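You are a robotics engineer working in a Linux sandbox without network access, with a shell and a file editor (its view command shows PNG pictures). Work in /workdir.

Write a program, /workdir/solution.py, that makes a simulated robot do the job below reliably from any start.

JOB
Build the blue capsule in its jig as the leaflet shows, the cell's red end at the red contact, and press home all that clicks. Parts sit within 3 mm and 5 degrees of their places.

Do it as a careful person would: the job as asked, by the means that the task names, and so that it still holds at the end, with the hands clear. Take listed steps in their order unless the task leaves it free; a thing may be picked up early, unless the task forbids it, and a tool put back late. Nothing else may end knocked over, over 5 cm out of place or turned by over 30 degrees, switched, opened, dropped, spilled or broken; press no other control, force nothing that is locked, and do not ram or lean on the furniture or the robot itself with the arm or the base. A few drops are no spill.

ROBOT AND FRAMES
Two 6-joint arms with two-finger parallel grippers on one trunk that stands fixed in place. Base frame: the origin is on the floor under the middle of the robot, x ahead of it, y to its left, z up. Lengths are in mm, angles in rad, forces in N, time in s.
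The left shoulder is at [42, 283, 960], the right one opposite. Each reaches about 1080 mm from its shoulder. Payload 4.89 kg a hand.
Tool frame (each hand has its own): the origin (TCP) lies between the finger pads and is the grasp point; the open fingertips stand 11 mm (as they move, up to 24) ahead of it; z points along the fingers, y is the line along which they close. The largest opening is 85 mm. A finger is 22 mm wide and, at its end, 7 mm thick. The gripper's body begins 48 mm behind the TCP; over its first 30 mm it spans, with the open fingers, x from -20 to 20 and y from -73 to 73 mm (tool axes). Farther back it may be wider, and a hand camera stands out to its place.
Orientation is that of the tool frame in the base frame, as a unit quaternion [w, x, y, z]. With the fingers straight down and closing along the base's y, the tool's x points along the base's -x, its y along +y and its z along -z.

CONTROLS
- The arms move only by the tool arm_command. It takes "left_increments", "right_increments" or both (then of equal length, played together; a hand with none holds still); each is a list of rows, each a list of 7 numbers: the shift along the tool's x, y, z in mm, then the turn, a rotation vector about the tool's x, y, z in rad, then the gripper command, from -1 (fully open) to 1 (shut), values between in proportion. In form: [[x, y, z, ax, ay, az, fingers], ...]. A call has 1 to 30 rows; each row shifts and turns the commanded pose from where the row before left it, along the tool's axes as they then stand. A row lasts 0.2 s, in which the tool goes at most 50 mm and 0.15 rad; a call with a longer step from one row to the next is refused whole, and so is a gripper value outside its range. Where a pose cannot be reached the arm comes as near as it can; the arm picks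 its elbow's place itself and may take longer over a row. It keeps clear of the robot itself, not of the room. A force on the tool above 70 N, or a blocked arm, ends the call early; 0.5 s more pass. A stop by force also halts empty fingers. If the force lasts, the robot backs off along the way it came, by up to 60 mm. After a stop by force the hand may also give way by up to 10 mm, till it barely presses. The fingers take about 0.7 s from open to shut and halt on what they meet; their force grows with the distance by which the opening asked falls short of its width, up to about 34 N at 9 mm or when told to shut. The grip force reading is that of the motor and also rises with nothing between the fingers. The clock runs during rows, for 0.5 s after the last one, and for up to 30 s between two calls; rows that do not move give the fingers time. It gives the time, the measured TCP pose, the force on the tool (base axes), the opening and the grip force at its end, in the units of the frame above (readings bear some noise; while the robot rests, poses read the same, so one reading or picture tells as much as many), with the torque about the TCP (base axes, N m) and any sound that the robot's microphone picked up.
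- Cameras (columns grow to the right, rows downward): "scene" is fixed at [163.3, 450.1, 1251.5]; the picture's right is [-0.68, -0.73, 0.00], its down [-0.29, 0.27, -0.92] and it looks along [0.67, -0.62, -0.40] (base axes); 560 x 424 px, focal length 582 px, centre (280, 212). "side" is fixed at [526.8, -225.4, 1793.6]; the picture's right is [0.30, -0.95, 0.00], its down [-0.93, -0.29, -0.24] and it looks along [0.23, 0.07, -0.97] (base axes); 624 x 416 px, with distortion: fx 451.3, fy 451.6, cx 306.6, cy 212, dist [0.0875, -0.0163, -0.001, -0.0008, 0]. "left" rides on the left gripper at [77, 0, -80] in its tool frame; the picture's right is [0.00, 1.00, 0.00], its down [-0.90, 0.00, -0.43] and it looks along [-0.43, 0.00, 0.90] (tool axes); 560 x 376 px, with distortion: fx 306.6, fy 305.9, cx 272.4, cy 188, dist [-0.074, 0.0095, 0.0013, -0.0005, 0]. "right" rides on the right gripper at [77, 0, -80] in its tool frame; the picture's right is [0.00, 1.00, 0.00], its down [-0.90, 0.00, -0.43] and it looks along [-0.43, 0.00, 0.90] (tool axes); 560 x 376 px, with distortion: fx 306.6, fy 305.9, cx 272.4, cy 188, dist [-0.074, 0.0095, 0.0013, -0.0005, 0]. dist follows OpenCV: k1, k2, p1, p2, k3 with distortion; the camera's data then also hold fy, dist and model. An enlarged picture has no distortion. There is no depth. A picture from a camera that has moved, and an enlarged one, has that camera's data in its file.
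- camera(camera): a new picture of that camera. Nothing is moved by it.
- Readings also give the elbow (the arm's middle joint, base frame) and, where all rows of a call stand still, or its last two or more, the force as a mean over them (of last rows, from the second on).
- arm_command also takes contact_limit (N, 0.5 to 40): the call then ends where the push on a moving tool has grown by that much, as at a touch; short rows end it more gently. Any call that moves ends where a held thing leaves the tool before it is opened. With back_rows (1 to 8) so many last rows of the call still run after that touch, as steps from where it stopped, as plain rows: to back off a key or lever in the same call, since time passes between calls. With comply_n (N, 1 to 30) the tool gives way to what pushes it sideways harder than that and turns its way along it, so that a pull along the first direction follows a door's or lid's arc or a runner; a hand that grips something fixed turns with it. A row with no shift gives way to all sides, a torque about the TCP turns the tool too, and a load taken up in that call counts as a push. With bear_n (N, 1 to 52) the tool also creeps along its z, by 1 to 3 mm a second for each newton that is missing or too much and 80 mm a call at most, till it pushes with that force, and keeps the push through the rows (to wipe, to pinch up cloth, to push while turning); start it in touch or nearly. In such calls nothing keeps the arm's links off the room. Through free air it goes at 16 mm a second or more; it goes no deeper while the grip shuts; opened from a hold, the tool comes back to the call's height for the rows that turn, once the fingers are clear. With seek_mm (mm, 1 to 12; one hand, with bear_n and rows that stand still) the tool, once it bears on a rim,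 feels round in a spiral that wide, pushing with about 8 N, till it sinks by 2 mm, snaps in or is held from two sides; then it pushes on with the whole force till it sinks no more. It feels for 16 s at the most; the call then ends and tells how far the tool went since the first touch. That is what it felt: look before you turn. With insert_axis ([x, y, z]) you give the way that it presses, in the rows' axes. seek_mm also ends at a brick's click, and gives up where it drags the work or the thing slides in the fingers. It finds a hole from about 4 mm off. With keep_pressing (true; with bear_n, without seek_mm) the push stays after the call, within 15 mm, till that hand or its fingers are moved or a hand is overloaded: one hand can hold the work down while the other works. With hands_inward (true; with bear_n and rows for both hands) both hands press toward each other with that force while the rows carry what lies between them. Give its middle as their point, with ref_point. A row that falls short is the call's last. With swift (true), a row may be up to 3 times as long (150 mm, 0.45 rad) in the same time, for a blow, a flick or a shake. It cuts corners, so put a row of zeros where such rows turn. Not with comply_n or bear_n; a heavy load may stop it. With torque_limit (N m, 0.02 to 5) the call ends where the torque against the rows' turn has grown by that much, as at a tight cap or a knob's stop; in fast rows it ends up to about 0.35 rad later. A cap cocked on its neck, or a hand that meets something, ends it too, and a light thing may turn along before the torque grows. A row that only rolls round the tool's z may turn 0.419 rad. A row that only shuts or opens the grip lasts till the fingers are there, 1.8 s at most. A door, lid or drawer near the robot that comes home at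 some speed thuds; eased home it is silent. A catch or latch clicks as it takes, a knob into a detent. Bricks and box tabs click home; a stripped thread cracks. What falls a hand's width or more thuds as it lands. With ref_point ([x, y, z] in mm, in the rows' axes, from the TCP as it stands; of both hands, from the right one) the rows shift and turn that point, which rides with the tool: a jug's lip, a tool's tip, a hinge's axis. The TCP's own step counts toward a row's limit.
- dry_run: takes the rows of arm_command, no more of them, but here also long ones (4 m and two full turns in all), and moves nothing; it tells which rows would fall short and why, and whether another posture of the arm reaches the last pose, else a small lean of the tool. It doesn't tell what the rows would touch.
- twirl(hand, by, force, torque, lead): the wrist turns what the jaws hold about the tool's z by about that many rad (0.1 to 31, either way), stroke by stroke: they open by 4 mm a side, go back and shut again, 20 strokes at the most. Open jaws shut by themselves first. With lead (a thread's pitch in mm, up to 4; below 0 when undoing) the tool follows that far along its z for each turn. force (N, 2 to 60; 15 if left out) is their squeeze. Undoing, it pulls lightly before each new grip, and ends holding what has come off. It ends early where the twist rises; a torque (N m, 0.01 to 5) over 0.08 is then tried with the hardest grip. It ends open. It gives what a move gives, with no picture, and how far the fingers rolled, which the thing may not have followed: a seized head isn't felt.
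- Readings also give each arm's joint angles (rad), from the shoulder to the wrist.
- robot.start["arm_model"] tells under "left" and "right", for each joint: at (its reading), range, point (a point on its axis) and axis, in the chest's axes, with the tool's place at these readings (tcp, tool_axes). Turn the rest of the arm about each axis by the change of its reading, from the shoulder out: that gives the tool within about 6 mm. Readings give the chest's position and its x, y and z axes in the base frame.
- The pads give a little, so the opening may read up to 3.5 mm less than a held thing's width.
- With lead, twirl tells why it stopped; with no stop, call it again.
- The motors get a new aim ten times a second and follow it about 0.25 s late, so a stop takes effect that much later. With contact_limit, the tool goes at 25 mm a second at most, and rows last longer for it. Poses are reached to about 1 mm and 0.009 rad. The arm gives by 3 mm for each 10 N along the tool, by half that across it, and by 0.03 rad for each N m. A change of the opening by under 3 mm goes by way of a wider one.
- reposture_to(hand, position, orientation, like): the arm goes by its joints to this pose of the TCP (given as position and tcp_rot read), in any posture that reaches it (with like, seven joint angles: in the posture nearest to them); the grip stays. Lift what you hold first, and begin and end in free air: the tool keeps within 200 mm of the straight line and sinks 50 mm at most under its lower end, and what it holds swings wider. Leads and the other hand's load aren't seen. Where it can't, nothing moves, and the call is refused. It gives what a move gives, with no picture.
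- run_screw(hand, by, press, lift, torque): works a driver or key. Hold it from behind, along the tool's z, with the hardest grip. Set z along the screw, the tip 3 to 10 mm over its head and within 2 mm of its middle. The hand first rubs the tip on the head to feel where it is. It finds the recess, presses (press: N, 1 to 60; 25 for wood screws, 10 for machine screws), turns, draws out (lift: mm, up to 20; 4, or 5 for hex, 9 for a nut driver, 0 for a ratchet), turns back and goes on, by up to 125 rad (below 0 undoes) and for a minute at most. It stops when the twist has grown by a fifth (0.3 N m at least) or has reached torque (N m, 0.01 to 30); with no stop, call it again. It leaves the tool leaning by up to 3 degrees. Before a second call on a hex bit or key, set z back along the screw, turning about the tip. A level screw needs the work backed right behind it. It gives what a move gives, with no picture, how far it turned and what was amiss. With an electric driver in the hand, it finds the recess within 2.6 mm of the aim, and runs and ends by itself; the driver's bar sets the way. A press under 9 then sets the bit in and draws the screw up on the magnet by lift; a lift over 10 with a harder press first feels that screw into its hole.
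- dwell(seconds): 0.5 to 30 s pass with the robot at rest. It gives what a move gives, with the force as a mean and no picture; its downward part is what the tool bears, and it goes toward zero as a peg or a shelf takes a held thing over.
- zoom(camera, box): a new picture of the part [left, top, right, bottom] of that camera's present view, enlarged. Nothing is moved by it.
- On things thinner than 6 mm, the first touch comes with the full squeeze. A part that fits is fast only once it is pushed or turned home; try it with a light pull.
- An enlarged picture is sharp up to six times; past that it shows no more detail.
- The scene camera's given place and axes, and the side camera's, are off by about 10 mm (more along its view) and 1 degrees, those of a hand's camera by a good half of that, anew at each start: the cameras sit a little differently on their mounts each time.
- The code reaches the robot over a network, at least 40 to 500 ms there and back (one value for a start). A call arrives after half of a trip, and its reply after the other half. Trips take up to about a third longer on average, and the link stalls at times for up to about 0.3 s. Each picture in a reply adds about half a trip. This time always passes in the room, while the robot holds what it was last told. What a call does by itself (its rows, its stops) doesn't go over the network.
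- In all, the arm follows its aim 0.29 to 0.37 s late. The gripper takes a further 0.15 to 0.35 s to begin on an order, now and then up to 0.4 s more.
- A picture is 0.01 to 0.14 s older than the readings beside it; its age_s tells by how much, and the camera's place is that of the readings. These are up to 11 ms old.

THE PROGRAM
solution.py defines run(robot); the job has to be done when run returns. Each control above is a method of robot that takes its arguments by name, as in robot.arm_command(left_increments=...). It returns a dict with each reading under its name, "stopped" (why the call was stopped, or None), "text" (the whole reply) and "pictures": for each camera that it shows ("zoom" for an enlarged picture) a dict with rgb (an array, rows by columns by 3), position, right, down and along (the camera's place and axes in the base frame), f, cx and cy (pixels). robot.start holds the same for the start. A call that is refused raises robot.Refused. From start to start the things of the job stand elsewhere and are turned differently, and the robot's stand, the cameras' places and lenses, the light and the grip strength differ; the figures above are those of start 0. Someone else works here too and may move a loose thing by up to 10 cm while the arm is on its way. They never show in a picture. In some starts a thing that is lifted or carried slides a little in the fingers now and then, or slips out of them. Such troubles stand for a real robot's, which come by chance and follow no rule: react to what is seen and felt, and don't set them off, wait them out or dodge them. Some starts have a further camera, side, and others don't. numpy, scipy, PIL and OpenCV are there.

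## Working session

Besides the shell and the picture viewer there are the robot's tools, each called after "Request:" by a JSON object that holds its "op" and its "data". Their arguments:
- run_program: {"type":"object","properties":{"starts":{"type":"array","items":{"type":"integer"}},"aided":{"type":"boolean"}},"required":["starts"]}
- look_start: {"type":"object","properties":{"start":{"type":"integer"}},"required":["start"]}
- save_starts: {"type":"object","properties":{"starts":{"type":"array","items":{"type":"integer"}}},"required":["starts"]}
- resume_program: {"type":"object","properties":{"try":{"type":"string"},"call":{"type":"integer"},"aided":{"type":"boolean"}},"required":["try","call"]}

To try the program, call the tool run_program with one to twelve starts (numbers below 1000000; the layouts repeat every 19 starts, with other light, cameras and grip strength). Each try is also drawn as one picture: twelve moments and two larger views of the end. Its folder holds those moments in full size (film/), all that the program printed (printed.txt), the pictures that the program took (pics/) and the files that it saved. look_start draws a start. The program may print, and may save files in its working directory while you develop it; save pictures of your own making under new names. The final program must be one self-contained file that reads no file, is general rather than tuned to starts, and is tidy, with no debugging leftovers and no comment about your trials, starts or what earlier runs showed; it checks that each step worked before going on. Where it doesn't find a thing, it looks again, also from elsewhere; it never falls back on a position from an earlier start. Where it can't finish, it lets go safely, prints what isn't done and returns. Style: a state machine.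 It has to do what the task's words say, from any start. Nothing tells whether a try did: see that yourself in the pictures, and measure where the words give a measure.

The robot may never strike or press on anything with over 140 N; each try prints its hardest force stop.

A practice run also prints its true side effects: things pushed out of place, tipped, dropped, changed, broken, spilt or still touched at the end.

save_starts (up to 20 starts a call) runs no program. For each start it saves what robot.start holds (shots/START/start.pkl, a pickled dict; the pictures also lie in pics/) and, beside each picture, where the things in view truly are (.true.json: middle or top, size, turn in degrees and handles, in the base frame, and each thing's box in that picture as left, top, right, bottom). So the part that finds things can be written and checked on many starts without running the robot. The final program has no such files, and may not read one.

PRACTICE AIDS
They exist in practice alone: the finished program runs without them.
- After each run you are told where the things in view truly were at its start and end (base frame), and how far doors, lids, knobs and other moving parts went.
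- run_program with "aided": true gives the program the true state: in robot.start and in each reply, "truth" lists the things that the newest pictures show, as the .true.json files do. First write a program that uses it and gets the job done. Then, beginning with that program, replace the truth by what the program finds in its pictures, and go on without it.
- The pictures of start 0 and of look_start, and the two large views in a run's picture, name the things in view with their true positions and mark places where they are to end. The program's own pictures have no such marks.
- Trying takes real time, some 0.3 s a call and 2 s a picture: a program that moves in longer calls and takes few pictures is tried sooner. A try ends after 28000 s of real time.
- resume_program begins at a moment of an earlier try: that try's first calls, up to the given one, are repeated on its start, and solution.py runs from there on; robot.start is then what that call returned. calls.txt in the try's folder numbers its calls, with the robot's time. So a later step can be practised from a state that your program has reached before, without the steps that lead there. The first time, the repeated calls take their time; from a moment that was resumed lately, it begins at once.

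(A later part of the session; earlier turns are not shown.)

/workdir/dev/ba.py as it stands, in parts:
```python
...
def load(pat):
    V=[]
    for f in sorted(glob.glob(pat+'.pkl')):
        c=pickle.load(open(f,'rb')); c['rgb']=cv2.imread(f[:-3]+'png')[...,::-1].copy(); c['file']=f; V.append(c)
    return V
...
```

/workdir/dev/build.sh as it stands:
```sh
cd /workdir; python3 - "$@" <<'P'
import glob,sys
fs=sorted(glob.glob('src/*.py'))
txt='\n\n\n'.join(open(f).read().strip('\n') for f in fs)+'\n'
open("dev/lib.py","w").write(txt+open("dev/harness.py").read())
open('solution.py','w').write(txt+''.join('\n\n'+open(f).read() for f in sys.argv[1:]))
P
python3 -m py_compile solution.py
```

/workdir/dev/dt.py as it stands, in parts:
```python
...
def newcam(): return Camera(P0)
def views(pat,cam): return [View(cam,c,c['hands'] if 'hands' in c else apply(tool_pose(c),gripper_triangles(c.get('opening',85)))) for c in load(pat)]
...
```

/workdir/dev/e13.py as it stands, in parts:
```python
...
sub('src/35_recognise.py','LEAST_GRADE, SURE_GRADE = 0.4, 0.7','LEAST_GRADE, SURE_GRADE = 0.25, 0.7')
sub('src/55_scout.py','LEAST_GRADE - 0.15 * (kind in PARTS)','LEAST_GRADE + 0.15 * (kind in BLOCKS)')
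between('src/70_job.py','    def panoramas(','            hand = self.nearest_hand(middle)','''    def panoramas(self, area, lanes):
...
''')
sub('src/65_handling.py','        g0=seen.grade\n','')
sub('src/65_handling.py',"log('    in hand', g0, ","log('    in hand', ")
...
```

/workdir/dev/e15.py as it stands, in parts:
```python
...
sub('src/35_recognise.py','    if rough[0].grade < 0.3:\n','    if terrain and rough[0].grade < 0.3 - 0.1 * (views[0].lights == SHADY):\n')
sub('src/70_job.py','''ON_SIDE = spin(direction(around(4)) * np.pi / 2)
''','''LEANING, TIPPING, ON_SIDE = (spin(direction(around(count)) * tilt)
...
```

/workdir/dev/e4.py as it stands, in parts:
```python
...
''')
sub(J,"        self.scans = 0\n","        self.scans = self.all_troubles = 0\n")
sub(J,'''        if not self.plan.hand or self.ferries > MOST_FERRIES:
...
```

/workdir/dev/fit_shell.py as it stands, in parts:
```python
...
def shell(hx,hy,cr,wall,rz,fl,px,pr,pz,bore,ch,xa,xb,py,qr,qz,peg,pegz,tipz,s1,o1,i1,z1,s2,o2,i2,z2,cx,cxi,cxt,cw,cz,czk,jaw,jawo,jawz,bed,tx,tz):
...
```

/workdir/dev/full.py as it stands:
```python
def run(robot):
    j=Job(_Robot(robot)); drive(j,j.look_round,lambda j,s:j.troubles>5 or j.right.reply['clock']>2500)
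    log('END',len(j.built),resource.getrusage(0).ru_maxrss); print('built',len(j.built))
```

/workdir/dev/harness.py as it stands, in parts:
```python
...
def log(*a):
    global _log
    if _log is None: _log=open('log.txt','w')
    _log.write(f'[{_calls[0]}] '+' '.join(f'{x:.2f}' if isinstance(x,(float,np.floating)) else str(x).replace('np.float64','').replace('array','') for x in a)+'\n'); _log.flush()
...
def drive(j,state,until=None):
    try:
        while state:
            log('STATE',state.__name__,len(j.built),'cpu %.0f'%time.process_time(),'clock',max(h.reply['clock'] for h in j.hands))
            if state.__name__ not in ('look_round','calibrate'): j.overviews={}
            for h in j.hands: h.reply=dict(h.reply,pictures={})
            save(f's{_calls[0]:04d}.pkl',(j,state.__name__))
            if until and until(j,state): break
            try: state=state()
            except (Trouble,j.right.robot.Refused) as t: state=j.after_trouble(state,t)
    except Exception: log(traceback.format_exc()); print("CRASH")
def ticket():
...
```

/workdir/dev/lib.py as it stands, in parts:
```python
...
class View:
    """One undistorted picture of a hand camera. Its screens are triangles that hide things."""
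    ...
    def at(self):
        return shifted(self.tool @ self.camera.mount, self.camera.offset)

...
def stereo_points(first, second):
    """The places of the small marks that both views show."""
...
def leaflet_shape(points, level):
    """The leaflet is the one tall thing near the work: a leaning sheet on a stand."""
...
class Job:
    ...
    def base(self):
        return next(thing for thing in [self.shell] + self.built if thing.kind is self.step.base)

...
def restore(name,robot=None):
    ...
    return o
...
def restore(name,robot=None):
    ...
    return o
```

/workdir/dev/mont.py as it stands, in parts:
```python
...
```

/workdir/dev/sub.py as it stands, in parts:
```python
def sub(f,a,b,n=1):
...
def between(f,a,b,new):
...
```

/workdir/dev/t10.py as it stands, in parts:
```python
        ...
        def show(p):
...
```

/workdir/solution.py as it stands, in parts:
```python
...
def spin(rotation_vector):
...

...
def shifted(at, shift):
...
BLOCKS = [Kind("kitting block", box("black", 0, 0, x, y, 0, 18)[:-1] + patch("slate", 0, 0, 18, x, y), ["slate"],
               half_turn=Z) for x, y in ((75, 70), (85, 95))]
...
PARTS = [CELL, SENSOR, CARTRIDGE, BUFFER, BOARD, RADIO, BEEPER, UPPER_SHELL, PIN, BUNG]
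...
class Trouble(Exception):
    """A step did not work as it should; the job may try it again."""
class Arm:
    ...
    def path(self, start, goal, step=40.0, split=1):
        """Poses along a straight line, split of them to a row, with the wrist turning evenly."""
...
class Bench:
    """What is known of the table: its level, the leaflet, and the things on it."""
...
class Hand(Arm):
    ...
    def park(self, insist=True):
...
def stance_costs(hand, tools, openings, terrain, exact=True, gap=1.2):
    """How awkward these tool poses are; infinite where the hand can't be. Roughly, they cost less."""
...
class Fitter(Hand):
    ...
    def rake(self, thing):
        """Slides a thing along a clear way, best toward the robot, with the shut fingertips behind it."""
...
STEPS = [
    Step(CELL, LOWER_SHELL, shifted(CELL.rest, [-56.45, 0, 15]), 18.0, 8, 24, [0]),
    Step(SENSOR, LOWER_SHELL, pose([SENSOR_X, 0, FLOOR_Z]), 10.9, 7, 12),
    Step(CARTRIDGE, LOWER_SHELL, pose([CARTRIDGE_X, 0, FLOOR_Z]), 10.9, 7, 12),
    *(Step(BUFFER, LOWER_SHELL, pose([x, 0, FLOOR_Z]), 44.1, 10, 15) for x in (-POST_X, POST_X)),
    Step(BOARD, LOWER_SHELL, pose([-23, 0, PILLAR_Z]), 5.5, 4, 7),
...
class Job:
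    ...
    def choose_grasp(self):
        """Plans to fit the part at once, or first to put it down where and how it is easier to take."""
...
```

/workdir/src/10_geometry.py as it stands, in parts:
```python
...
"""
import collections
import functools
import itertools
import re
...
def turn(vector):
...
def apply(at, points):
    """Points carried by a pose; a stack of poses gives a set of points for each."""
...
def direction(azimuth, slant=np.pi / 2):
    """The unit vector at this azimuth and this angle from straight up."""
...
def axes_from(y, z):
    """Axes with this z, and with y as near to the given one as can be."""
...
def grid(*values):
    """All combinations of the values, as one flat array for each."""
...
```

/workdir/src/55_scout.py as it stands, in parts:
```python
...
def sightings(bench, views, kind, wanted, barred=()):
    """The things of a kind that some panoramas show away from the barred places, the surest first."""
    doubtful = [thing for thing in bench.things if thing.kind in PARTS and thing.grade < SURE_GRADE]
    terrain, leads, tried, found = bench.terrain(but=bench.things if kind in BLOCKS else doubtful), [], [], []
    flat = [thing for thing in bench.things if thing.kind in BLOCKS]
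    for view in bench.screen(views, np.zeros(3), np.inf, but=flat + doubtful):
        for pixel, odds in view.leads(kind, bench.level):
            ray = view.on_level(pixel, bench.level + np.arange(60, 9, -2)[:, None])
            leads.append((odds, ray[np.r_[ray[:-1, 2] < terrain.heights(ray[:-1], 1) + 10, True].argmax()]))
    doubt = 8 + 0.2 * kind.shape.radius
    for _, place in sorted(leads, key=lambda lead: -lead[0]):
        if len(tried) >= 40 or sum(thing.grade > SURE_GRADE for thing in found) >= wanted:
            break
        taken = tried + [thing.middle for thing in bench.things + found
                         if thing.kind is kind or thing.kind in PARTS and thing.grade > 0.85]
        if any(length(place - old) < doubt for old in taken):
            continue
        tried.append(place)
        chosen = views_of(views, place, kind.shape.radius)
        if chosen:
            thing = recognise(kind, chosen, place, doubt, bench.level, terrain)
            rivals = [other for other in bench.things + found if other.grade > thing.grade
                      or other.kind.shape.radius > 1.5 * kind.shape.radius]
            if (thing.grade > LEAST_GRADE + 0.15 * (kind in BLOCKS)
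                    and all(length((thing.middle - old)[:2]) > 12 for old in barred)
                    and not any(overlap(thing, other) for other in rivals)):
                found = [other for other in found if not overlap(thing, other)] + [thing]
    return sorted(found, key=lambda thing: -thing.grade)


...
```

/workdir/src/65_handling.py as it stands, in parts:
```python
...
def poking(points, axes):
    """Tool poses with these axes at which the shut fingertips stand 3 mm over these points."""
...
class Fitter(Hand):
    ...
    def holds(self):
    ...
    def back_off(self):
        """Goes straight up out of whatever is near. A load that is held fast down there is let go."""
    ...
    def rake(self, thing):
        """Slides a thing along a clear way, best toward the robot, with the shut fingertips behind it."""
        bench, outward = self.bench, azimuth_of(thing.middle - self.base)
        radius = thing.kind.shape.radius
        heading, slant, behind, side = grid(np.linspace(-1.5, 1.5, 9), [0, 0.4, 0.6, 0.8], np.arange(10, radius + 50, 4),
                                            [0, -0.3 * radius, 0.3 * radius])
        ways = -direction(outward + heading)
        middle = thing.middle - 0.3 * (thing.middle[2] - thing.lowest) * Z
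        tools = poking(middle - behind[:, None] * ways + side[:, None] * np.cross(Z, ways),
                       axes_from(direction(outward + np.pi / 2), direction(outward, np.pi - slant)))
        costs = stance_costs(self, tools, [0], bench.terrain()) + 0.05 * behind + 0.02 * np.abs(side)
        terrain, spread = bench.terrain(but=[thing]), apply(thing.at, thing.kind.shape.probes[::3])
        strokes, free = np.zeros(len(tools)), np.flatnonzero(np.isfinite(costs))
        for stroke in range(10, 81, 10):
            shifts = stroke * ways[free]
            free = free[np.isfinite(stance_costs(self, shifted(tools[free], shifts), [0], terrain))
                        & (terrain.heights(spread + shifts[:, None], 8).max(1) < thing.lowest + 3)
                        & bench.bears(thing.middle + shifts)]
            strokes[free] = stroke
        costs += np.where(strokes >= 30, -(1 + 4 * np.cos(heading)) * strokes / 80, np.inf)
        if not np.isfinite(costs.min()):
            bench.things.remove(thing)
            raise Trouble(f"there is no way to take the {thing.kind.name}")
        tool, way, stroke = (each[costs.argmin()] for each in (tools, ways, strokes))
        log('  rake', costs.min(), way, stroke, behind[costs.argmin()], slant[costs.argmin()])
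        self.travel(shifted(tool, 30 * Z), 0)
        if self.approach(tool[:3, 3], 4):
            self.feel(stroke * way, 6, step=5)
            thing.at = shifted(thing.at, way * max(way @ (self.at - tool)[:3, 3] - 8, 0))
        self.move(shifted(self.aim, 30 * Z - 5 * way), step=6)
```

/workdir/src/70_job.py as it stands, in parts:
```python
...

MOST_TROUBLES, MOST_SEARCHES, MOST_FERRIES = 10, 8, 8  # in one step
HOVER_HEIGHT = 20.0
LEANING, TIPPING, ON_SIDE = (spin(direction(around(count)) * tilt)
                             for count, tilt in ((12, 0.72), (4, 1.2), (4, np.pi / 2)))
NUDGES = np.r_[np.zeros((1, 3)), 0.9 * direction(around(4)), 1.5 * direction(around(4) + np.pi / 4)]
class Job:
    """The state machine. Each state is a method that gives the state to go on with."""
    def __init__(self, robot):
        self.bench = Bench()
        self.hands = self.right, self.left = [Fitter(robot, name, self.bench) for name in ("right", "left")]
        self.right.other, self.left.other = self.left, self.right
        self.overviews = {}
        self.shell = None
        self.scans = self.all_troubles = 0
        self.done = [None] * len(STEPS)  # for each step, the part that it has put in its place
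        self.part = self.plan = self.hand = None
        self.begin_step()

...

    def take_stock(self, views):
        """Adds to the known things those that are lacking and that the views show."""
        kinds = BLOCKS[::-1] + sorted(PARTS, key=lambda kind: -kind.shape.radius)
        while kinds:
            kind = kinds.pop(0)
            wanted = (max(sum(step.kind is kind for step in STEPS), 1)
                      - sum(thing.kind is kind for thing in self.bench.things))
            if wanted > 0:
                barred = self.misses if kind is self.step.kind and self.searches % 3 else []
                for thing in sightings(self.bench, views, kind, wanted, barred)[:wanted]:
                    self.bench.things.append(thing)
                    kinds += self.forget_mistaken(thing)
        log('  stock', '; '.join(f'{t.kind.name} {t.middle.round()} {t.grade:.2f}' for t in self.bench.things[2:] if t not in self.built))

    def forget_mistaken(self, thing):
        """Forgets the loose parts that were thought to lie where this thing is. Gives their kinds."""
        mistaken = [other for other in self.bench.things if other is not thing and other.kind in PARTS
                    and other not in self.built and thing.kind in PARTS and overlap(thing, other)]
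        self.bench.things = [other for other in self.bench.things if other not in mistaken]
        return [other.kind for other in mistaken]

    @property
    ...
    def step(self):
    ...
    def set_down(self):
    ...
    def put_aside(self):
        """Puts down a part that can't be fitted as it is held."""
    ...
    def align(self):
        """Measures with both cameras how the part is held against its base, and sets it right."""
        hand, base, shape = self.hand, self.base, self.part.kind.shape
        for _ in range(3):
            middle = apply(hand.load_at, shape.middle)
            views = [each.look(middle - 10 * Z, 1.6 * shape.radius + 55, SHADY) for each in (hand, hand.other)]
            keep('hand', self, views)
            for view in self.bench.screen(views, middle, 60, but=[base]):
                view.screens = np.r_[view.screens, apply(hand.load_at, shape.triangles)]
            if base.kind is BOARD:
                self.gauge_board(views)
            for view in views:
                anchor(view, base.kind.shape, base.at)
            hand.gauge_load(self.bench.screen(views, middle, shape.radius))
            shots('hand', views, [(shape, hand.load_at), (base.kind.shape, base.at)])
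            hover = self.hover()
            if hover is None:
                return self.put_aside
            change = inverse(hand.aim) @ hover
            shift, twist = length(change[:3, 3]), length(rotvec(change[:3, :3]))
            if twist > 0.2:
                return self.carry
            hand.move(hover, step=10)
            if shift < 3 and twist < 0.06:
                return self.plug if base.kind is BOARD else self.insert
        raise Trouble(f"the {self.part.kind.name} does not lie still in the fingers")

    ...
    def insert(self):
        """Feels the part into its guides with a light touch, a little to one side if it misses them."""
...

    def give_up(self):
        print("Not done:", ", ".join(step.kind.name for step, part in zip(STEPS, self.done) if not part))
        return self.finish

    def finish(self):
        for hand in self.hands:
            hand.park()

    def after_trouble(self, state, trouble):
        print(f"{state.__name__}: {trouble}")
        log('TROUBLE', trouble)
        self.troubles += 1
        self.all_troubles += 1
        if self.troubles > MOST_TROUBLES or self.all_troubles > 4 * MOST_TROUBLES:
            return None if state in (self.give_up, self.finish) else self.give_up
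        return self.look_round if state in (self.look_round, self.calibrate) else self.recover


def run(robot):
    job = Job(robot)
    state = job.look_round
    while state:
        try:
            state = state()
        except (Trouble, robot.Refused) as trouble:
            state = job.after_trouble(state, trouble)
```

```bash
cd /workdir && cat dev/t30.py dev/truth.py; ls runs/032_start157/*.pkl | tr '\n' ' ' | sed 's#runs/032_start157/##g'; grep -n "plan\|rake\|stock" runs/032_start157/log.txt | cut -c1-260; ls shots | tr '\n' ' '
```

```text
# every stable pose of each part: what is planned?
from dt import *
from scipy.spatial import ConvexHull
lib.log=lambda *a: None
def stable(kind):
    P=kind.shape.corners; T=kind.shape.triangles; v=dot(T[:,0],np.cross(T[:,1],T[:,2])); com=(T.sum(1)/4*v[:,None]).sum(0)/v.sum()
    if kind.round: com[:2]=0
    H=ConvexHull(P); out={}
    for s,e in zip(H.simplices,H.equations):
        n=e[:3]; q=com-n*(n@com+e[3]); a,b,c=P[s]; w=np.linalg.lstsq(np.c_[b-a,c-a],q-a,rcond=None)[0]
        if w.min()>=-1e-6 and w.sum()<=1+1e-6:
            R=swing(-n,Z) if n[2]<.999 else turn(np.pi*X); key=(round(np.degrees(angle_between(-n,Z))/8),0 if kind.turned else round(abs(n[0])*2))
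            out.setdefault(key,R)
    return [out[k] for k in sorted(out)]
F={}
for f in sorted(glob.glob('runs/032_start154/s*.pkl')):
    j,st=restore(f)
    if st=='pick' and j.part.kind not in F: F[j.part.kind]=f
for kind,f in F.items():
    if sys.argv[1:] and not any(w in kind.name for w in sys.argv[1:]): continue
    for R in stable(kind):
      for yaw in (0.3,2.2,4.1):
        j,st=restore(f); spot=next(j.resting_places(kind.rest))[0]; m=apply(spot,kind.shape.middle)
        at=pose(axes=turn(yaw*Z)@R); at=shifted(at,np.r_[m[:2]-apply(at,kind.shape.middle)[:2],j.bench.level-apply(at,kind.shape.corners)[:,2].min()])
        j.part.at=at; t0=time.time(); out=f'{kind.name[:8]} t{np.degrees(kind.tilt(at)):.0f}'
        for n in range(5):
            j.ferries=n; s=j.choose_grasp()
            if s.__name__!='pick': out+=' '+s.__name__; break
            out+=f' -({j.plan.cost:.1f},w{j.plan.width:.0f},l{np.degrees(angle_between(j.plan.pick[:3,2],-Z)):.0f})-> '
            if j.plan.goal is None: out+='SEAT'; break
            j.part.at=j.plan.goal; d=j.part.lowest-j.bench.level; j.part.at=shifted(j.part.at,-d*Z); out+=f't{np.degrees(kind.tilt(j.plan.goal)):.0f}'+(f'+{d:.0f}' if d>1 else '')
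        print(out,'%.0fs'%(time.time()-t0),flush=True)
        if kind.tilt(at)<.1: break
import json,glob,pickle
def truth(s):
    T={}
    for f in glob.glob(f'/workdir/shots/{s}/pics/*.true.json'):
        for t in json.load(open(f))['things']:
            T.setdefault((t['name'],tuple(t['centre'])),dict(t,cams=[]))['cams'].append(f.split('_')[-1].split('.')[0])
    return [T[k] for k in sorted(T)]
if __name__=='__main__':
  for s in range(19):
    d=pickle.load(open(f'/workdir/shots/{s}/start.pkl','rb'))
    print('==',s,d['left_position'],d['right_position'],d['chest position'],d['pictures']['scene']['position'])
    print('; '.join(f"{t['name']} {[int(x) for x in t['centre']]} y{t['yaw']:.0f}"+(f" t{t['tilt']}" if t['tilt'] else '')+(f" {t['size']}" if 'block' in t['name'] and s<3 else '') for t in truth(s)))
k0097_pan.pkl k0103_loc.pkl k0116_hand.pkl k0134_loc.pkl k0153_loc.pkl k0164_hand.pkl k0176_seat.pkl k0183_loc.pkl k0195_hand.pkl k0206_loc.pkl k0217_hand.pkl k0229_seat.pkl k0236_loc.pkl k0248_hand.pkl k0262_seat.pkl k0269_loc.pkl k0280_hand.pkl k0292_seat.pkl k0299_loc.pkl k0310_hand.pkl k0322_seat.pkl k0329_loc.pkl k0340_legs.pkl k0343_legs.pkl k0346_legs.pkl k0351_hand.pkl k0367_loc.pkl k0379_hand.pkl k0395_loc.pkl k0407_loc.pkl k0422_loc.pkl k0433_hand.pkl k0449_loc.pkl k0460_hand.pkl k0519_pan.pkl k0525_loc.pkl k0542_loc.pkl k0560_loc.pkl k0571_hand.pkl k0590_loc.pkl k0601_hand.pkl s0000.pkl s0011.pkl s0048.pkl s0097.pkl s0103.pkl s0111.pkl s0114.pkl s0117.pkl s0123.pkl s0127.pkl s0134.pkl s0142.pkl s0146.pkl s0153.pkl s0160.pkl s0162.pkl s0165.pkl s0171.pkl s0174.pkl s0176.pkl s0183.pkl s0191.pkl s0193.pkl s0195.pkl s0200.pkl s0206.pkl s0213.pkl s0215.pkl s0218.pkl s0224.pkl s0227.pkl s0229.pkl s0236.pkl s0244.pkl s0246.pkl s0249.pkl s0257.pkl s0260.pkl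 s0262.pkl s0269.pkl s0276.pkl s0278.pkl s0281.pkl s0287.pkl s0290.pkl s0292.pkl s0299.pkl s0306.pkl s0308.pkl s0311.pkl s0317.pkl s0320.pkl s0322.pkl s0329.pkl s0336.pkl s0346.pkl s0349.pkl s0352.pkl s0356.pkl s0360.pkl s0367.pkl s0375.pkl s0377.pkl s0380.pkl s0384.pkl s0388.pkl s0395.pkl s0401.pkl s0407.pkl s0414.pkl s0415.pkl s0416.pkl s0422.pkl s0429.pkl s0431.pkl s0434.pkl s0439.pkl s0442.pkl s0449.pkl s0456.pkl s0458.pkl s0461.pkl s0466.pkl s0470.pkl s0519.pkl s0525.pkl s0532.pkl s0536.pkl s0542.pkl s0550.pkl s0554.pkl s0560.pkl s0567.pkl s0569.pkl s0572.pkl s0579.pkl s0583.pkl s0590.pkl s0597.pkl s0599.pkl s0602.pkl s0610.pkl s0613.pkl 6:[97]   stock kitting block [911.  77. 749.] 0.97; kitting block [ 829. -422.  749.] 0.96; upper shell [1066. -415.  751.] 0.98; logger board [ 895. -561.  748.] 0.81; cell [767. -78. 751.] 0.81; rubber buffer [834.  74. 778.] 0.84; rubber buffer [839. -76. 7
11:[103]   plan 5.91 best 5.29 right w 17.90 tilt 4.05 tip [-5.63  1.51 32.4 ] 
33:[134]   plan 4.33 best 2.36 left w 21.90 tilt 45.02 tip [ 0.24  0.91 16.06] FERRY [800.  -30.  739.8] yaw -97.5 tilt 0.0
43:[153]   plan 2.36 best 2.36 right w 21.90 tilt 0.07 tip [-0. -0. 21.] 
65:[183]   plan 3.47 best 2.77 right w 14.00 tilt 11.34 tip [ 1.85  1.85 20.22] 
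80:[206]   plan 2.77 best 2.77 right w 14.00 tilt 0.14 tip [ 0. -0. 14.] 
102:[236]   plan 3.61 best 3.52 right w 23.00 tilt 11.28 tip [-1.44 -0.39 25.52] 
126:[269]   plan 3.31 best 3.32 right w 23.00 tilt 0.03 tip [-0.    0.   10.33] 
148:[299]   plan 2.96 best 2.95 right w 17.40 tilt 11.32 tip [-23.08   0.     7.5 ] 
170:[329]   plan 4.26 best 4.22 right w 13.94 tilt 5.21 tip [ 0.  -0.   8.9] 
200:[367]   plan 2.75 best 2.71 right w 14.60 tilt 0.53 tip [-0.    0.    9.15] 
223:[395]   rake -0.33 [-0.93 -0.37 -0.  ] 80.00 46.00 0.80
227:[407]   plan 3.09 best 2.03 right w 57.50 tilt 22.39 tip [-0.51  0.    6.77] 
239:[422]   plan 2.54 best 2.03 right w 57.50 tilt 11.25 tip [-5.88 -0.    6.83] 
258:[449]   plan 4.97 best 4.97 right w 13.92 tilt 11.19 tip [ 5.35  3.09 17.6 ] 
278:[519]   stock kitting block [911.  77. 749.] 0.96; kitting block [ 829. -422.  749.] 0.94; push pin [1015. -393.  747.] 0.77; rubber bung [ 774. -274.  748.] 0.80
283:[525]   plan 4.32 best 4.49 right w 13.92 tilt 11.98 tip [ 0.94  3.51 18.62] FERRY [810.3 -64.3 746.8] yaw 67.5 tilt 90.0
293:[542]   plan 6.46 best 4.49 right w 13.92 tilt 45.46 tip [ 2.08 -1.2  11.82] FERRY [800.  -60.  739.8] yaw -127.5 tilt 0.0
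303:[560]   plan 4.49 best 4.49 right w 13.92 tilt 0.38 tip [-0.  -0.  16.4] 
326:[590]   plan 4.71 best 4.72 right w 18.94 tilt 0.07 tip [ 0.  -0.   8.4] 
0 1 10 1015 11 12 13 14 15 16 17 18 19 2 20 3 32 34 38 4 5 6 7 8 9 
```

```bash
cd /workdir && export OMP_NUM_THREADS=1; cat > dev/t31.py <<'E'
import glob,sys
exec(open('/workdir/dev/lib.py').read())
for d in sorted(glob.glob('/workdir/runs/032_*')+glob.glob('/workdir/runs/029_*')):
    f=sorted(glob.glob(d+'/s*.pkl'))[3]
    j,st=restore(f)
    c=j.bench.leaflet.corners-j.shell.at[:3,3]
    print(d[-8:],int(d[-3:])%19,j.shell.at[:2,3].round(),j.right.base.round(),c[np.lexsort((c[:,1],c[:,2]>50))].round().tolist())
E
python3 dev/t31.py; cat src/35_recognise.py
```

```text
start133 0 [ 808. -146.] [  60. -420.  960.] [[157.0, -141.0, -8.0], [201.0, 336.0, -8.0], [323.0, -156.0, 276.0], [367.0, 320.0, 276.0]]
start135 2 [ 808. -144.] [  60. -420.  960.] [[183.0, -234.0, -8.0], [185.0, 235.0, -8.0], [347.0, -234.0, 275.0], [349.0, 235.0, 275.0]]
start136 3 [ 857. -145.] [  60. -420.  960.] [[171.0, -236.0, -8.0], [249.0, 247.0, -8.0], [335.0, -262.0, 276.0], [412.0, 221.0, 276.0]]
start139 6 [ 809. -245.] [  60. -420.  960.] [[140.0, -216.0, -8.0], [216.0, 236.0, -8.0], [300.0, -244.0, 277.0], [377.0, 209.0, 277.0]]
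start141 8 [860. -95.] [  60. -420.  960.] [[190.0, -267.0, -8.0], [203.0, 212.0, -8.0], [353.0, -271.0, 279.0], [367.0, 207.0, 279.0]]
start143 10 [807. -45.] [  60. -420.  960.] [[185.0, -202.0, -8.0], [237.0, 276.0, -8.0], [344.0, -220.0, 271.0], [396.0, 258.0, 271.0]]
start144 11 [808. -44.] [  60. -420.  960.] [[181.0, -163.0, -8.0], [176.0, 322.0, -8.0], [345.0, -161.0, 271.0], [339.0, 324.0, 271.0]]
start146 13 [ 858. -147.] [  60. -420.  960.] [[183.0, -232.0, -8.0], [222.0, 239.0, -8.0], [347.0, -246.0, 277.0], [386.0, 226.0, 277.0]]
start148 15 [ 807. -245.] [  60. -420.  960.] [[184.0, -265.0, -8.0], [170.0, 185.0, -8.0], [349.0, -260.0, 277.0], [334.0, 190.0, 277.0]]
start149 16 [ 909. -245.] [  60. -420.  960.] [[168.0, -117.0, -8.0], [196.0, 357.0, -8.0], [333.0, -127.0, 278.0], [360.0, 347.0, 278.0]]
start150 17 [ 808. -196.] [  60. -420.  960.] [[120.0, -119.0, -8.0], [136.0, 347.0, -8.0], [281.0, -125.0, 277.0], [298.0, 341.0, 277.0]]
start151 18 [807. -96.] [  60. -420.  960.] [[143.0, -116.0, -8.0], [149.0, 364.0, -8.0], [309.0, -118.0, 275.0], [315.0, 362.0, 275.0]]
start153 1 [807. -96.] [  60. -420.  960.] [[211.0, -266.0, -8.0], [167.0, 225.0, -8.0], [373.0, -252.0, 276.0], [329.0, 240.0, 276.0]]
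start154 2 [ 807. -144.] [  60. -420.  960.] [[181.0, -245.0, -8.0], [184.0, 228.0, -8.0], [345.0, -246.0, 277.0], [348.0, 226.0, 277.0]]
start155 3 [ 857. -146.] [  60. -420.  960.] [[169.0, -236.0, -8.0], [248.0, 242.0, -8.0], [332.0, -263.0, 276.0], [411.0, 215.0, 276.0]]
start156 4 [ 808. -145.] [  60. -420.  960.] [[173.0, -166.0, -8.0], [168.0, 328.0, -8.0], [338.0, -164.0, 276.0], [333.0, 330.0, 276.0]]
start157 5 [ 909. -194.] [  60. -420.  960.] [[168.0, -118.0, -8.0], [178.0, 361.0, -8.0], [334.0, -122.0, 275.0], [344.0, 357.0, 275.0]]
start159 7 [808. -96.] [  60. -420.  960.] [[198.0, -205.0, -8.0], [180.0, 269.0, -8.0], [360.0, -199.0, 276.0], [343.0, 275.0, 276.0]]
start160 8 [858. -96.] [  60. -420.  960.] [[190.0, -268.0, -8.0], [206.0, 234.0, -8.0], [354.0, -274.0, 277.0], [370.0, 228.0, 277.0]]
start161 9 [807. -95.] [  60. -420.  960.] [[155.0, -248.0, -8.0], [149.0, 238.0, -8.0], [321.0, -246.0, 276.0], [315.0, 240.0, 276.0]]
start163 11 [807. -45.] [  60. -420.  960.] [[183.0, -145.0, -8.0], [179.0, 326.0, -8.0], [344.0, -143.0, 271.0], [341.0, 328.0, 271.0]]
start164 12 [ 858. -146.] [  60. -420.  960.] [[224.0, -204.0, -8.0], [134.0, 265.0, -8.0], [385.0, -173.0, 277.0], [296.0, 296.0, 277.0]]
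start166 14 [807. -96.] [  60. -420.  960.] [[187.0, -155.0, -8.0], [153.0, 330.0, -8.0], [349.0, -144.0, 273.0], [315.0, 342.0, 273.0]]
start169 17 [ 808. -195.] [  60. -420.  960.] [[117.0, -123.0, -8.0], [133.0, 340.0, -8.0], [282.0, -129.0, 276.0], [297.0, 334.0, 276.0]]
# ------------------------------------------------------------------------- recognising

LEAST_GRADE, SURE_GRADE = 0.25, 0.7


class Thing:
    """Something of a known kind at a pose; the grade tells how well the pictures bear it out."""

    def __init__(self, kind, at, grade=1.0):
        self.kind, self.at, self.grade = kind, at, grade

    @property
    def middle(self):
        return apply(self.at, self.kind.shape.middle)

    @property
    def lowest(self):
        return apply(self.at, self.kind.shape.corners)[:, 2].min()


def guesses(kind, views, place, doubt, floor, keep=10):
    """Rough fits of a kind near a place, all different and the best first."""
    patches = [Patch(view, place, kind.shape.radius + doubt + 4) for view in views]
    things = []
    for at, score in zip(*search(kind.shape, patches, kind.turns, place, doubt, floor, keep)):
        if not any(kind.alike(at, thing.at, 2.5, 0.3) for thing in things):
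            things.append(Thing(kind, at, score))
    return things


def fitted(kind, views, at, reaches=(2, 1.2, 0.7, 0.4), **options):
    at, support = refine(kind.shape, views, at, reaches, **options)
    return Thing(kind, at, support * colour_fit(kind, views, at))


def recognise(kind, views, place, doubt, floor, terrain=None):
    """The best exact fit of a kind near a place; it may also lie the other way round.

    A thing neither sinks into the floor nor floats over the terrain, and a block stands flat.
    """
    def fit(at):
        reaches = (6, 4, 2, 1.2, 0.7, 0.4)[2 * (kind.shape.radius < 60):]
        if kind in BLOCKS:
            at = pose([*at[:2, 3], floor], swing(at[:3, 2], Z) @ at[:3, :3])
            return fitted(kind, views, at, reaches, least_share=0.7, loose=(20, 20, 0.3, 0.001, 0.001, 1))
        thing = fitted(kind, views, at, reaches, least_share=0.7)
        upside_down = kind.nearest(thing.at, pose())[2, 2] < -0.7
        gap = terrain.headroom(apply(thing.at, kind.shape.points), 2) if terrain else 0
        thing.grade -= 0.1 * max(floor - 2.5 - thing.lowest, 0) + 0.02 * max(gap - 6, 0) + 0.06 * upside_down
        return thing

    rough = guesses(kind, views, place, doubt, floor)
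    if terrain and rough[0].grade < 0.3 - 0.1 * (views[0].lights == SHADY):
        return Thing(kind, rough[0].at, 0.0)
    rough = [thing for thing in rough if thing.grade > 0.8 * rough[0].grade]
    best = best_of(fit(thing.at) for thing in rough[:3])
    if best.grade < 0.55 < rough[0].grade:
        best = best_of([best] + [fit(thing.at) for thing in rough[3:]])
    if best.grade < LEAST_GRADE or kind not in PARTS:
        return best
    return best_of([best] + [fit(best.at @ flip) for flip in kind.flips[:1 if kind.turned else 3]])


def best_of(things):
    return max(things, key=lambda thing: thing.grade)
```

```bash
cd /workdir && export OMP_NUM_THREADS=1; cat dev/dt.py dev/sub.py; cat > dev/t32.py <<'E'
# sensitivity of the far upper shell in layout 5
from dt import *
lib.log=lambda *a: print('     ',*a) if 'rake' in a[0] else None
class Done(Exception): pass
rng=np.random.default_rng(0)
for n in range(12):
    j,st=restore('runs/032_start157/s0395.pkl')
    d=rng.normal(0,1.5,3)*[1,1,.3] if n<6 else np.r_[rng.uniform(-10,40),rng.uniform(-40,10),0]
    j.part.at=shifted(j.part.at,d)@spin(Z*(np.pi*(n%2)+rng.normal(0,.02)))
    t0=time.time(); s=j.choose_grasp(); print(n,d.round(1),s.__name__,'%.0fs'%(time.time()-t0))
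    if s.__name__=='draw_near':
        def stop(*a,**k): raise Done
        j.right.travel=stop
        try: j.right.rake(j.part)
        except Done: pass
        except Trouble as t: print('     ',t)
E
bash dev/build.sh dev/harness.py dev/full.py; cp dev/clean_v1.py solution.py; timeout 500 python3 dev/t32.py
```

```text
# dev tools
import sys,glob,pickle,time,builtins; sys.path.insert(0,'/workdir/dev')
import lib
from lib import *
from ba import load
from mont import mont
np.set_printoptions(suppress=True,precision=3,linewidth=200)
P0=pickle.load(open('/workdir/shots/0/start.pkl','rb'))['pictures']['right']
def newcam(): return Camera(P0)
def views(pat,cam): return [View(cam,c,c['hands'] if 'hands' in c else apply(tool_pose(c),gripper_triangles(c.get('opening',85)))) for c in load(pat)]
def draw(view,items,k=1,gamma=1,found=False):
    im=cv2.resize(((view.picture['rgb'][...,::-1]/255.)**gamma*255).astype('uint8'),None,fx=k,fy=k,interpolation=cv2.INTER_CUBIC)
    for shape,at in items:
        t=Trace(shape,view,at,900)
        if len(t.index)<2: continue
        t.match(at,.5)
        good=(np.abs(t.offset)<max(1.2,.35*t.per_mm))&(t.score>.1)
        for p,g in zip(view.pixels(apply(at,t.points)),good):
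            cv2.circle(im,tuple((((p+.5)*k-.5)*8).astype(int)),6,(0,255,255) if g else (255,0,255),-1,cv2.LINE_AA,3)
    return im
def fitdims(build,par,sets,free=None,reaches=(1.5,1,.7,.5,.4,.3),spacing=1.013,prior=.5,fixpose=False):
    """sets: list of [views, pose]; updates par and poses"""
    free=free or list(par); p0=dict(par)
    for reach in reaches:
        S=Shape(build(**par),spacing); D=[]
        for k in free:
            for e in (1e-7,-1e-7):
                S2=Shape(build(**dict(par,**{k:par[k]+e})),spacing)
                if len(S2.edge_points)==len(S.edge_points) and abs(S2.edge_points-S.edge_points).max()<1e-5: break
            else: print('bad',k); S2=S
            D.append((S2.edge_points-S.edge_points)/e)
        D=np.array(D); n=len(free); N=n+6*len(sets)
        H=np.diag(np.r_[np.full(n,1/prior**2),np.full(N-n,1e12 if fixpose else 1e-3)]); g=H@np.r_[[par[k]-p0[k] for k in free],np.zeros(N-n)]; sup=[];ms=[]
        for i,(vs,at) in enumerate(sets):
            for t in traces_of(S,vs,at,1500):
                for r in ((.5,.4) if reach<.8 else ()):
                    t.match(at,r); m,w,_,_=t.equations(at,at[:3,3]); A=t.across; t.slip=-np.linalg.solve(A.T@(A*w[:,None])+np.eye(2)*4,A.T@(m*w))
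                t.match(at,reach); miss,w,bp,_=t.equations(at,at[:3,3]); J=np.zeros((len(miss),N))
                J[:,:n]=np.einsum('ni,kni->nk',bp[:,:3]@at[:3,:3],D[:,t.index]); J[:,n+6*i:n+6*i+6]=bp
                A=t.across; B=J.T@(A*w[:,None]); Ci=np.linalg.inv(A.T@(A*w[:,None])+np.eye(2)*4); H+=J.T@(J*w[:,None])-B@Ci@B.T; g+=J.T@(miss*w)-B@Ci@(A.T@(miss*w)); miss=miss+A@t.slip; sup.append(t.support()); ms.append(np.median(abs(miss))/t.per_mm)
        s=-np.linalg.solve(H,g)*1.2
        for k,d in zip(free,s): par[k]+=d
        for i,st in enumerate(sets): st[1]=nudged(st[1],s[n+6*i:n+6*i+6],st[1][:3,3])
    sd=np.sqrt(np.diag(np.linalg.inv(H)))
    print('support %.2f med %.3f'%(np.mean(sup),np.mean(ms)),', '.join(f'{k}={par[k]:.2f}'+('?' if e>.08 else '') for k,e in zip(free,sd)))
    return Shape(build(**par),spacing)
def pstr(at): return f"{at[:3,3].round(2)} yaw {np.degrees(azimuth_of(at[:3,0])):.2f} tilt {np.degrees(angle_between(at[:3,2],Z)):.2f}"
def cstr(c): return f"{c.error[:3,3].round(2)} {(rotvec(c.error[:3,:3])*1000).round(1)} {c.scale:.4f}"
def sub(f,a,b,n=1):
    f='/workdir/'+f; s=open(f).read(); assert a in s,(f,a); open(f,'w').write(s.replace(a,b,n))
def between(f,a,b,new):
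    f='/workdir/'+f; s=open(f).read(); i=s.index(a); j=s.index(b,i+1) if b else len(s); open(f,'w').write(s[:i]+new+s[j:])
0 [ 0.2 -0.2  0.3] draw_near 1s
        rake -0.33056334770897333 [-0.929 -0.37  -0.   ] 80.0 46.0 0.8
1 [-0.8  0.5  0.6] draw_near 0s
        rake -0.3407610210761769 [-0.929 -0.371 -0.   ] 80.0 46.0 0.8
2 [-1.1 -1.9 -0.3] draw_near 0s
        rake -0.3427845191880641 [-0.93  -0.369 -0.   ] 80.0 46.0 0.8
3 [-3.5 -0.3 -0.6] draw_near 0s
        rake -0.36709756854513387 [-0.929 -0.37  -0.   ] 80.0 46.0 0.8
4 [-0.8 -0.5  0.2] draw_near 0s
        rake -0.340651314933508 [-0.929 -0.37  -0.   ] 80.0 46.0 0.8
5 [-0.2  2.  -0.3] draw_near 0s
        rake -0.5713391724440884 [-0.928 -0.372 -0.   ] 80.0 42.0 0.8
6 [ 20.8 -20.8   0. ] draw_near 0s
        rake -0.7158872639822285 [-1.     0.016 -0.   ] 80.0 42.0 0.8
7 [39.  -5.7  0. ] draw_near 0s
      there is no way to take the upper shell
8 [ 24.4 -20.6   0. ] draw_near 0s
        rake -0.6790453761609676 [-1.     0.016 -0.   ] 80.0 42.0 0.8
9 [ 26.1 -13.7   0. ] draw_near 0s
        rake -0.16320495339942198 [-1.     0.009 -0.   ] 80.0 42.0 0.8
10 [14.3  4.5  0. ] draw_near 0s
        rake 2.377114054927053 [-0.062 -0.998 -0.   ] 40.0 26.0 0.8
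11 [  7.9 -11.4   0. ] draw_near 0s
        rake -0.48988624552794136 [-0.933 -0.36  -0.   ] 80.0 42.0 0.8
```

```bash
cd /workdir && export OMP_NUM_THREADS=1; cat > dev/t33.py <<'E'
# leaflet estimate from the first four zooms of a run (uncalibrated cameras)
from dt import *
for d in sys.argv[1:]:
    fs=sorted(glob.glob(d+'/pics/0[01]?_zoom.png'))[:4]
    cam=newcam(); vs=[views(f[:-4]+'.png',cam)[0] for f in fs]
    P=np.concatenate([stereo_points(*vs[:2]),stereo_points(*vs[2:])])
    try:
        c=leaflet_shape(P,740).corners; print(d[-8:],int(d[-3:])%19,c[np.lexsort((c[:,1],c[:,2]>800))].round().tolist())
    except Trouble as t: print(d,t)
E
grep -n "def load" -A12 dev/ba.py; timeout 500 python3 dev/t33.py runs/033_* runs/032_start157 runs/023_start119 runs/020_start100
```

```text
5:def load(pat):
6-    V=[]
7-    for f in sorted(glob.glob(pat+'.pkl')):
8-        c=pickle.load(open(f,'rb')); c['rgb']=cv2.imread(f[:-3]+'png')[...,::-1].copy(); c['file']=f; V.append(c)
9-    return V
10-def norm(c,uv):
11-    K=np.array([[c['f'],0,c['cx']],[0,c.get('fy',c['f']),c['cy']],[0,0,1]])
12-    return cv2.undistortPointsIter(uv.reshape(-1,1,2).astype(float),K,np.array(c.get('dist',np.zeros(5)),float),None,None,(1,30,0)).reshape(-1,2)
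13-def ba(V,freef=True):
14-    sift=cv2.SIFT_create(contrastThreshold=0.02,enable_precise_upscale=True)
15-    F=[]
16-    for c in V:
17-        k,d=sift.detectAndCompute(cv2.cvtColor(c['rgb'],cv2.COLOR_RGB2GRAY),None)Traceback (most recent call last):
  File "/workdir/dev/t33.py", line 5, in <module>
    cam=newcam(); vs=[views(f[:-4]+'.png',cam)[0] for f in fs]
                      ~~~~~~~~~~~~~~~~~~~~~~~~^^^
IndexError: list index out of range
```

```bash
cd /workdir && export OMP_NUM_THREADS=1; cat runs/033_start176/pics/004_zoom.json; ls runs/033_start176/pics | head -12; cat >> dev/dt.py <<'E'
import json
def pic(f,cam):
    c=json.load(open(f[:-4]+'.json')); c={k:np.array(v) if isinstance(v,list) else v for k,v in c.items()}; c['rgb']=cv2.imread(f)[...,::-1].copy()
    return View(cam,c,np.zeros((0,3,3)))
E
sed -i "s/vs=\[views(f\[:-4\]+'.png',cam)\[0\] for f in fs\]/vs=[pic(f,cam) for f in fs]/" dev/t33.py;  timeout 500 python3 dev/t33.py runs/033_* runs/032_start157 runs/023_start119 runs/020_start100
```

```text
000_left.json
000_left.png
000_right.json
000_right.png
000_scene.json
000_scene.png
000_side.json
000_side.png
005_zoom.json
005_zoom.png
008_zoom.json
008_zoom.png
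start171 0 [[974.0, -300.0, 740.0], [1012.0, 179.0, 740.0], [1132.0, -313.0, 1021.0], [1171.0, 166.0, 1021.0]]
start172 1 [[1025.0, -352.0, 740.0], [972.0, 124.0, 740.0], [1185.0, -334.0, 1024.0], [1131.0, 142.0, 1024.0]]
start173 2 [[983.0, -386.0, 740.0], [990.0, 89.0, 740.0], [1149.0, -388.0, 1023.0], [1155.0, 87.0, 1023.0]]
start174 3 [[1039.0, -375.0, 740.0], [1112.0, 101.0, 740.0], [1198.0, -400.0, 1029.0], [1271.0, 77.0, 1029.0]]
start175 4 [[979.0, -304.0, 740.0], [970.0, 177.0, 740.0], [1141.0, -301.0, 1023.0], [1133.0, 180.0, 1023.0]]
start176 5 [[1074.0, -332.0, 740.0], [1086.0, 160.0, 740.0], [1244.0, -336.0, 1031.0], [1256.0, 156.0, 1031.0]]
start177 6 [[942.0, -466.0, 740.0], [1027.0, 7.0, 740.0], [1102.0, -495.0, 1021.0], [1188.0, -22.0, 1021.0]]
start178 7 [[1014.0, -310.0, 740.0], [989.0, 179.0, 740.0], [1170.0, -302.0, 1024.0], [1145.0, 187.0, 1024.0]]
start179 8 [[1052.0, -361.0, 740.0], [1064.0, 131.0, 740.0], [1221.0, -365.0, 1028.0], [1233.0, 127.0, 1028.0]]
start180 9 [[957.0, -336.0, 740.0], [959.0, 122.0, 740.0], [1123.0, -337.0, 1027.0], [1126.0, 121.0, 1027.0]]
start181 10 [[992.0, -258.0, 740.0], [1045.0, 213.0, 740.0], [1151.0, -277.0, 1022.0], [1205.0, 194.0, 1022.0]]
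start182 11 [[989.0, -198.0, 740.0], [984.0, 273.0, 740.0], [1156.0, -196.0, 1026.0], [1151.0, 275.0, 1026.0]]
start157 5 [[1076.0, -318.0, 740.0], [1091.0, 168.0, 740.0], [1244.0, -324.0, 1022.0], [1260.0, 163.0, 1022.0]]cat: runs/033_start176/pics/004_zoom.json: No such file or directory
Traceback (most recent call last):
  File "/workdir/dev/t33.py", line 6, in <module>
    P=np.concatenate([stereo_points(*vs[:2]),stereo_points(*vs[2:])])
                      ~~~~~~~~~~~~~^^^^^^^^^
TypeError: stereo_points() missing 2 required positional arguments: 'first' and 'second'
```

```bash
cd /workdir/dev && cp -r ../src ../dev/src_v1 && cat > e16.py <<'E'
from sub import *
# bounded stock-taking
between('src/70_job.py','    def take_stock(self, views):',"        log('  stock'",'''    def take_stock(self, views):
        """Adds to the known things those that are lacking and that the views show."""
        kinds = BLOCKS[::-1] + sorted(PARTS, key=lambda kind: -kind.shape.radius)
        for _ in range(3):
            forgotten = []
            for kind in kinds:
                wanted = (max(sum(step.kind is kind for step in STEPS), 1)
                          - sum(thing.kind is kind for thing in self.bench.things))
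                barred = self.misses if kind is self.step.kind and self.searches % 3 else []
                for thing in sightings(self.bench, views, kind, wanted, barred) if wanted > 0 else []:
                    self.bench.things.append(thing)
                    forgotten += self.forget_mistaken(thing)
            kinds = forgotten
''')
sub('src/70_job.py','''        self.bench.things = [other for other in self.bench.things if other not in mistaken]
''','''        self.bench.things = [other for other in self.bench.things if other not in mistaken]
        log('    forgot', [(t.kind.name, t.middle, t.grade) for t in mistaken], 'for', thing.kind.name, thing.middle, thing.grade) if mistaken else None
''')
sub('src/55_scout.py','if other.grade > thing.grade','if other.grade >= thing.grade')
sub('src/55_scout.py','    return sorted(found, key=lambda thing: -thing.grade)','    return sorted(found, key=lambda thing: -thing.grade)[:wanted]')
# bounded state machine
sub('src/70_job.py','MOST_TROUBLES, MOST_SEARCHES, MOST_FERRIES = 10, 8, 8  # in one step','MOST_TROUBLES, MOST_SEARCHES, MOST_FERRIES = 10, 8, 8  # in one step\nMOST_STATES = 500  # in the whole job')
sub('src/70_job.py','self.scans = self.all_troubles = 0','self.scans = 0')
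between('src/70_job.py','    def give_up(self):',None,'''    def give_up(self):
        """Says what is left to do, and puts down what is still in a hand."""
        print("Not done:", ", ".join(step.kind.name for step, part in zip(STEPS, self.done) if not part))
        for hand in self.hands:
            with contextlib.suppress(*self.mishaps):
                hand.back_off()
                if hand.holds():
                    self.put_aside()
                    self.set_down()
        return self.finish

    def finish(self):
        for hand in self.hands:
            try:
                hand.park()
            except self.mishaps as trouble:
                print(f"finish: {trouble}")

    def advance(self, state):
        """Carries out a state. Gives the next one, also after a trouble."""
        try:
            return state()
        except self.mishaps as trouble:
            print(f"{state.__name__}: {trouble}")
            log('TROUBLE', trouble if isinstance(trouble, Trouble) else traceback.format_exc())
        self.troubles += 1
        if self.troubles > MOST_TROUBLES:
            return self.give_up
        return self.look_round if state in (self.look_round, self.calibrate) else self.recover


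def run(robot):
    job = Job(robot)
    state, count = job.look_round, 0
    while state:
        count += 1
        state = job.advance(job.give_up if count == MOST_STATES else state)
''')
sub('src/70_job.py','''        self.bench = Bench()
''','''        self.bench = Bench()
        self.mishaps = Trouble, robot.Refused, ValueError, IndexError, cv2.error  # the last three: unusable pictures
''')
sub('src/70_job.py','''            if twist > 0.2:
                return self.carry
''','''            if twist > 0.2:
                raise Trouble(f"the {self.part.kind.name} has turned in the fingers")
''') if False else None
sub('src/10_geometry.py','import collections\n','import collections\nimport contextlib\n')
# rake: more postures
between('src/65_handling.py','        heading, slant, behind, side = grid(','        for stroke in range(10, 81, 10):','''        heading, slant, roll, behind, side = grid(np.linspace(-1.5, 1.5, 9), [0, 0.4, 0.6, 0.8], np.linspace(-2.8, 2.8, 5),
                                                  np.arange(10, radius + 50, 4), np.linspace(-0.6, 0.6, 5))
        ways = -direction(outward + heading)
        middle = thing.middle - 0.3 * (thing.middle[2] - thing.lowest) * Z
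        tools = poking(middle - behind[:, None] * ways + radius * side[:, None] * np.cross(Z, ways),
                       axes_from(direction(outward + np.pi / 2), direction(outward, np.pi - slant))
                       @ turn(roll[:, None] * Z))
        costs = stance_costs(self, tools, [0], bench.terrain()) + 0.05 * behind + 7 * side ** 2
        terrain, spread = bench.terrain(but=[thing]), apply(thing.at, thing.kind.shape.probes[::3])
        free = np.lexsort((costs, heading)).reshape(9, -1)[:, :150].ravel()  # the cheapest for each heading
        strokes, free = np.zeros(len(tools)), free[np.isfinite(costs[free])]
''')
sub('src/65_handling.py','''        tool, way, stroke = (each[costs.argmin()] for each in (tools, ways, strokes))
        log('  rake', costs.min(), way, stroke, behind[costs.argmin()], slant[costs.argmin()])''','''        tool, way, stroke, side = (each[costs.argmin()] for each in (tools, ways, strokes, side))
        log('  rake', costs.min(), way, stroke, behind[costs.argmin()], slant[costs.argmin()], roll[costs.argmin()], side)''')
sub('src/65_handling.py','way * max(way @ (self.at - tool)[:3, 3] - 8, 0))','way * max(way @ (self.at - tool)[:3, 3] - 8, 0) / (1 + 3 * side ** 2))')
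sub('src/70_job.py','(4, 1.2)','(4, 1.35)')
E
python3 e16.py; head -30 ../src/10_geometry.py
python3 - <<'E'
import sys; sys.path.insert(0,'/workdir/dev')
from sub import *
sub('dev/harness.py','''            try: state=state()
            except (Trouble,j.right.robot.Refused) as t: state=j.after_trouble(state,t)
''','''            state=j.advance(state)
''')
E
cd ..; export OMP_NUM_THREADS=1; bash dev/build.sh dev/harness.py dev/full.py; cp dev/clean_v1.py solution.py; (timeout 300 python3 dev/t30.py board > /tmp/t30.txt 2>&1 &) ; timeout 500 python3 dev/t32.py; cat /tmp/t30.txt
```

```text
"""Builds the blue capsule in its jig, step by step as the leaflet shows.

Every thing is known by a small solid model, which is fitted to the edges and colours in
the pictures of the hand cameras. Lengths are in mm, poses are 4 x 4 matrices.
"""
import collections
import contextlib
import functools
import itertools
import re

import cv2
import numpy as np
from scipy import ndimage
from scipy.spatial import cKDTree
from scipy.spatial.transform import Rotation

# ---------------------------------------------------------------------------- geometry

X, Y, Z = np.eye(3)


def unit(v):
    v = np.asarray(v, float)
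    return v / np.maximum(np.linalg.norm(v, axis=-1, keepdims=True), 1e-9)


def length(v):
    return np.linalg.norm(v, axis=-1)

0 [ 0.2 -0.2  0.3] draw_near 2s
        rake -0.5842902123952944 [-0.929 -0.37  -0.   ] 80.0 10.0 0.6 0.0 0.6
1 [-0.8  0.5  0.6] draw_near 1s
        rake -0.5943094657795891 [-0.929 -0.371 -0.   ] 80.0 10.0 0.6 0.0 0.6
2 [-1.1 -1.9 -0.3] draw_near 0s
        rake -0.5968611440247527 [-0.93  -0.369 -0.   ] 80.0 10.0 0.6 0.0 0.6
3 [-3.5 -0.3 -0.6] draw_near 0s
        rake -0.6213494773011297 [-0.929 -0.37  -0.   ] 80.0 10.0 0.6 0.0 0.6
4 [-0.8 -0.5  0.2] draw_near 0s
        rake -0.5944454531702714 [-0.929 -0.37  -0.   ] 80.0 10.0 0.6 0.0 0.6
5 [-0.2  2.  -0.3] draw_near 0s
        rake -0.5879565520820735 [-0.928 -0.372 -0.   ] 80.0 10.0 0.6 0.0 0.6
6 [ 20.8 -20.8   0. ] draw_near 0s
        rake -0.6916870358540903 [-1.     0.016 -0.   ] 80.0 42.0 0.8 0.0 0.29999999999999993
7 [39.  -5.7  0. ] draw_near 0s
        rake 0.9337900967671207 [-1.     0.001 -0.   ] 80.0 26.0 0.8 0.0 0.6
8 [ 24.4 -20.6   0. ] draw_near 0s
        rake -0.6548451480328294 [-1.     0.016 -0.   ] 80.0 42.0 0.8 0.0 0.29999999999999993
9 [ 26.1 -13.7   0. ] draw_near 0s
        rake -0.5901516689964197 [-0.934 -0.358 -0.   ] 80.0 10.0 0.8 0.0 -0.6
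10 [14.3  4.5  0. ] draw_near 0s
        rake -0.37471650520397404 [-0.726 -0.688 -0.   ] 80.0 10.0 0.4 0.0 -0.6
11 [  7.9 -11.4   0. ] draw_near 0s
        rake -0.5063137066469015 [-0.933 -0.36  -0.   ] 80.0 10.0 0.6 0.0 0.6
logger b t0 -(3.2,w17,l11)-> SEAT 7s
```

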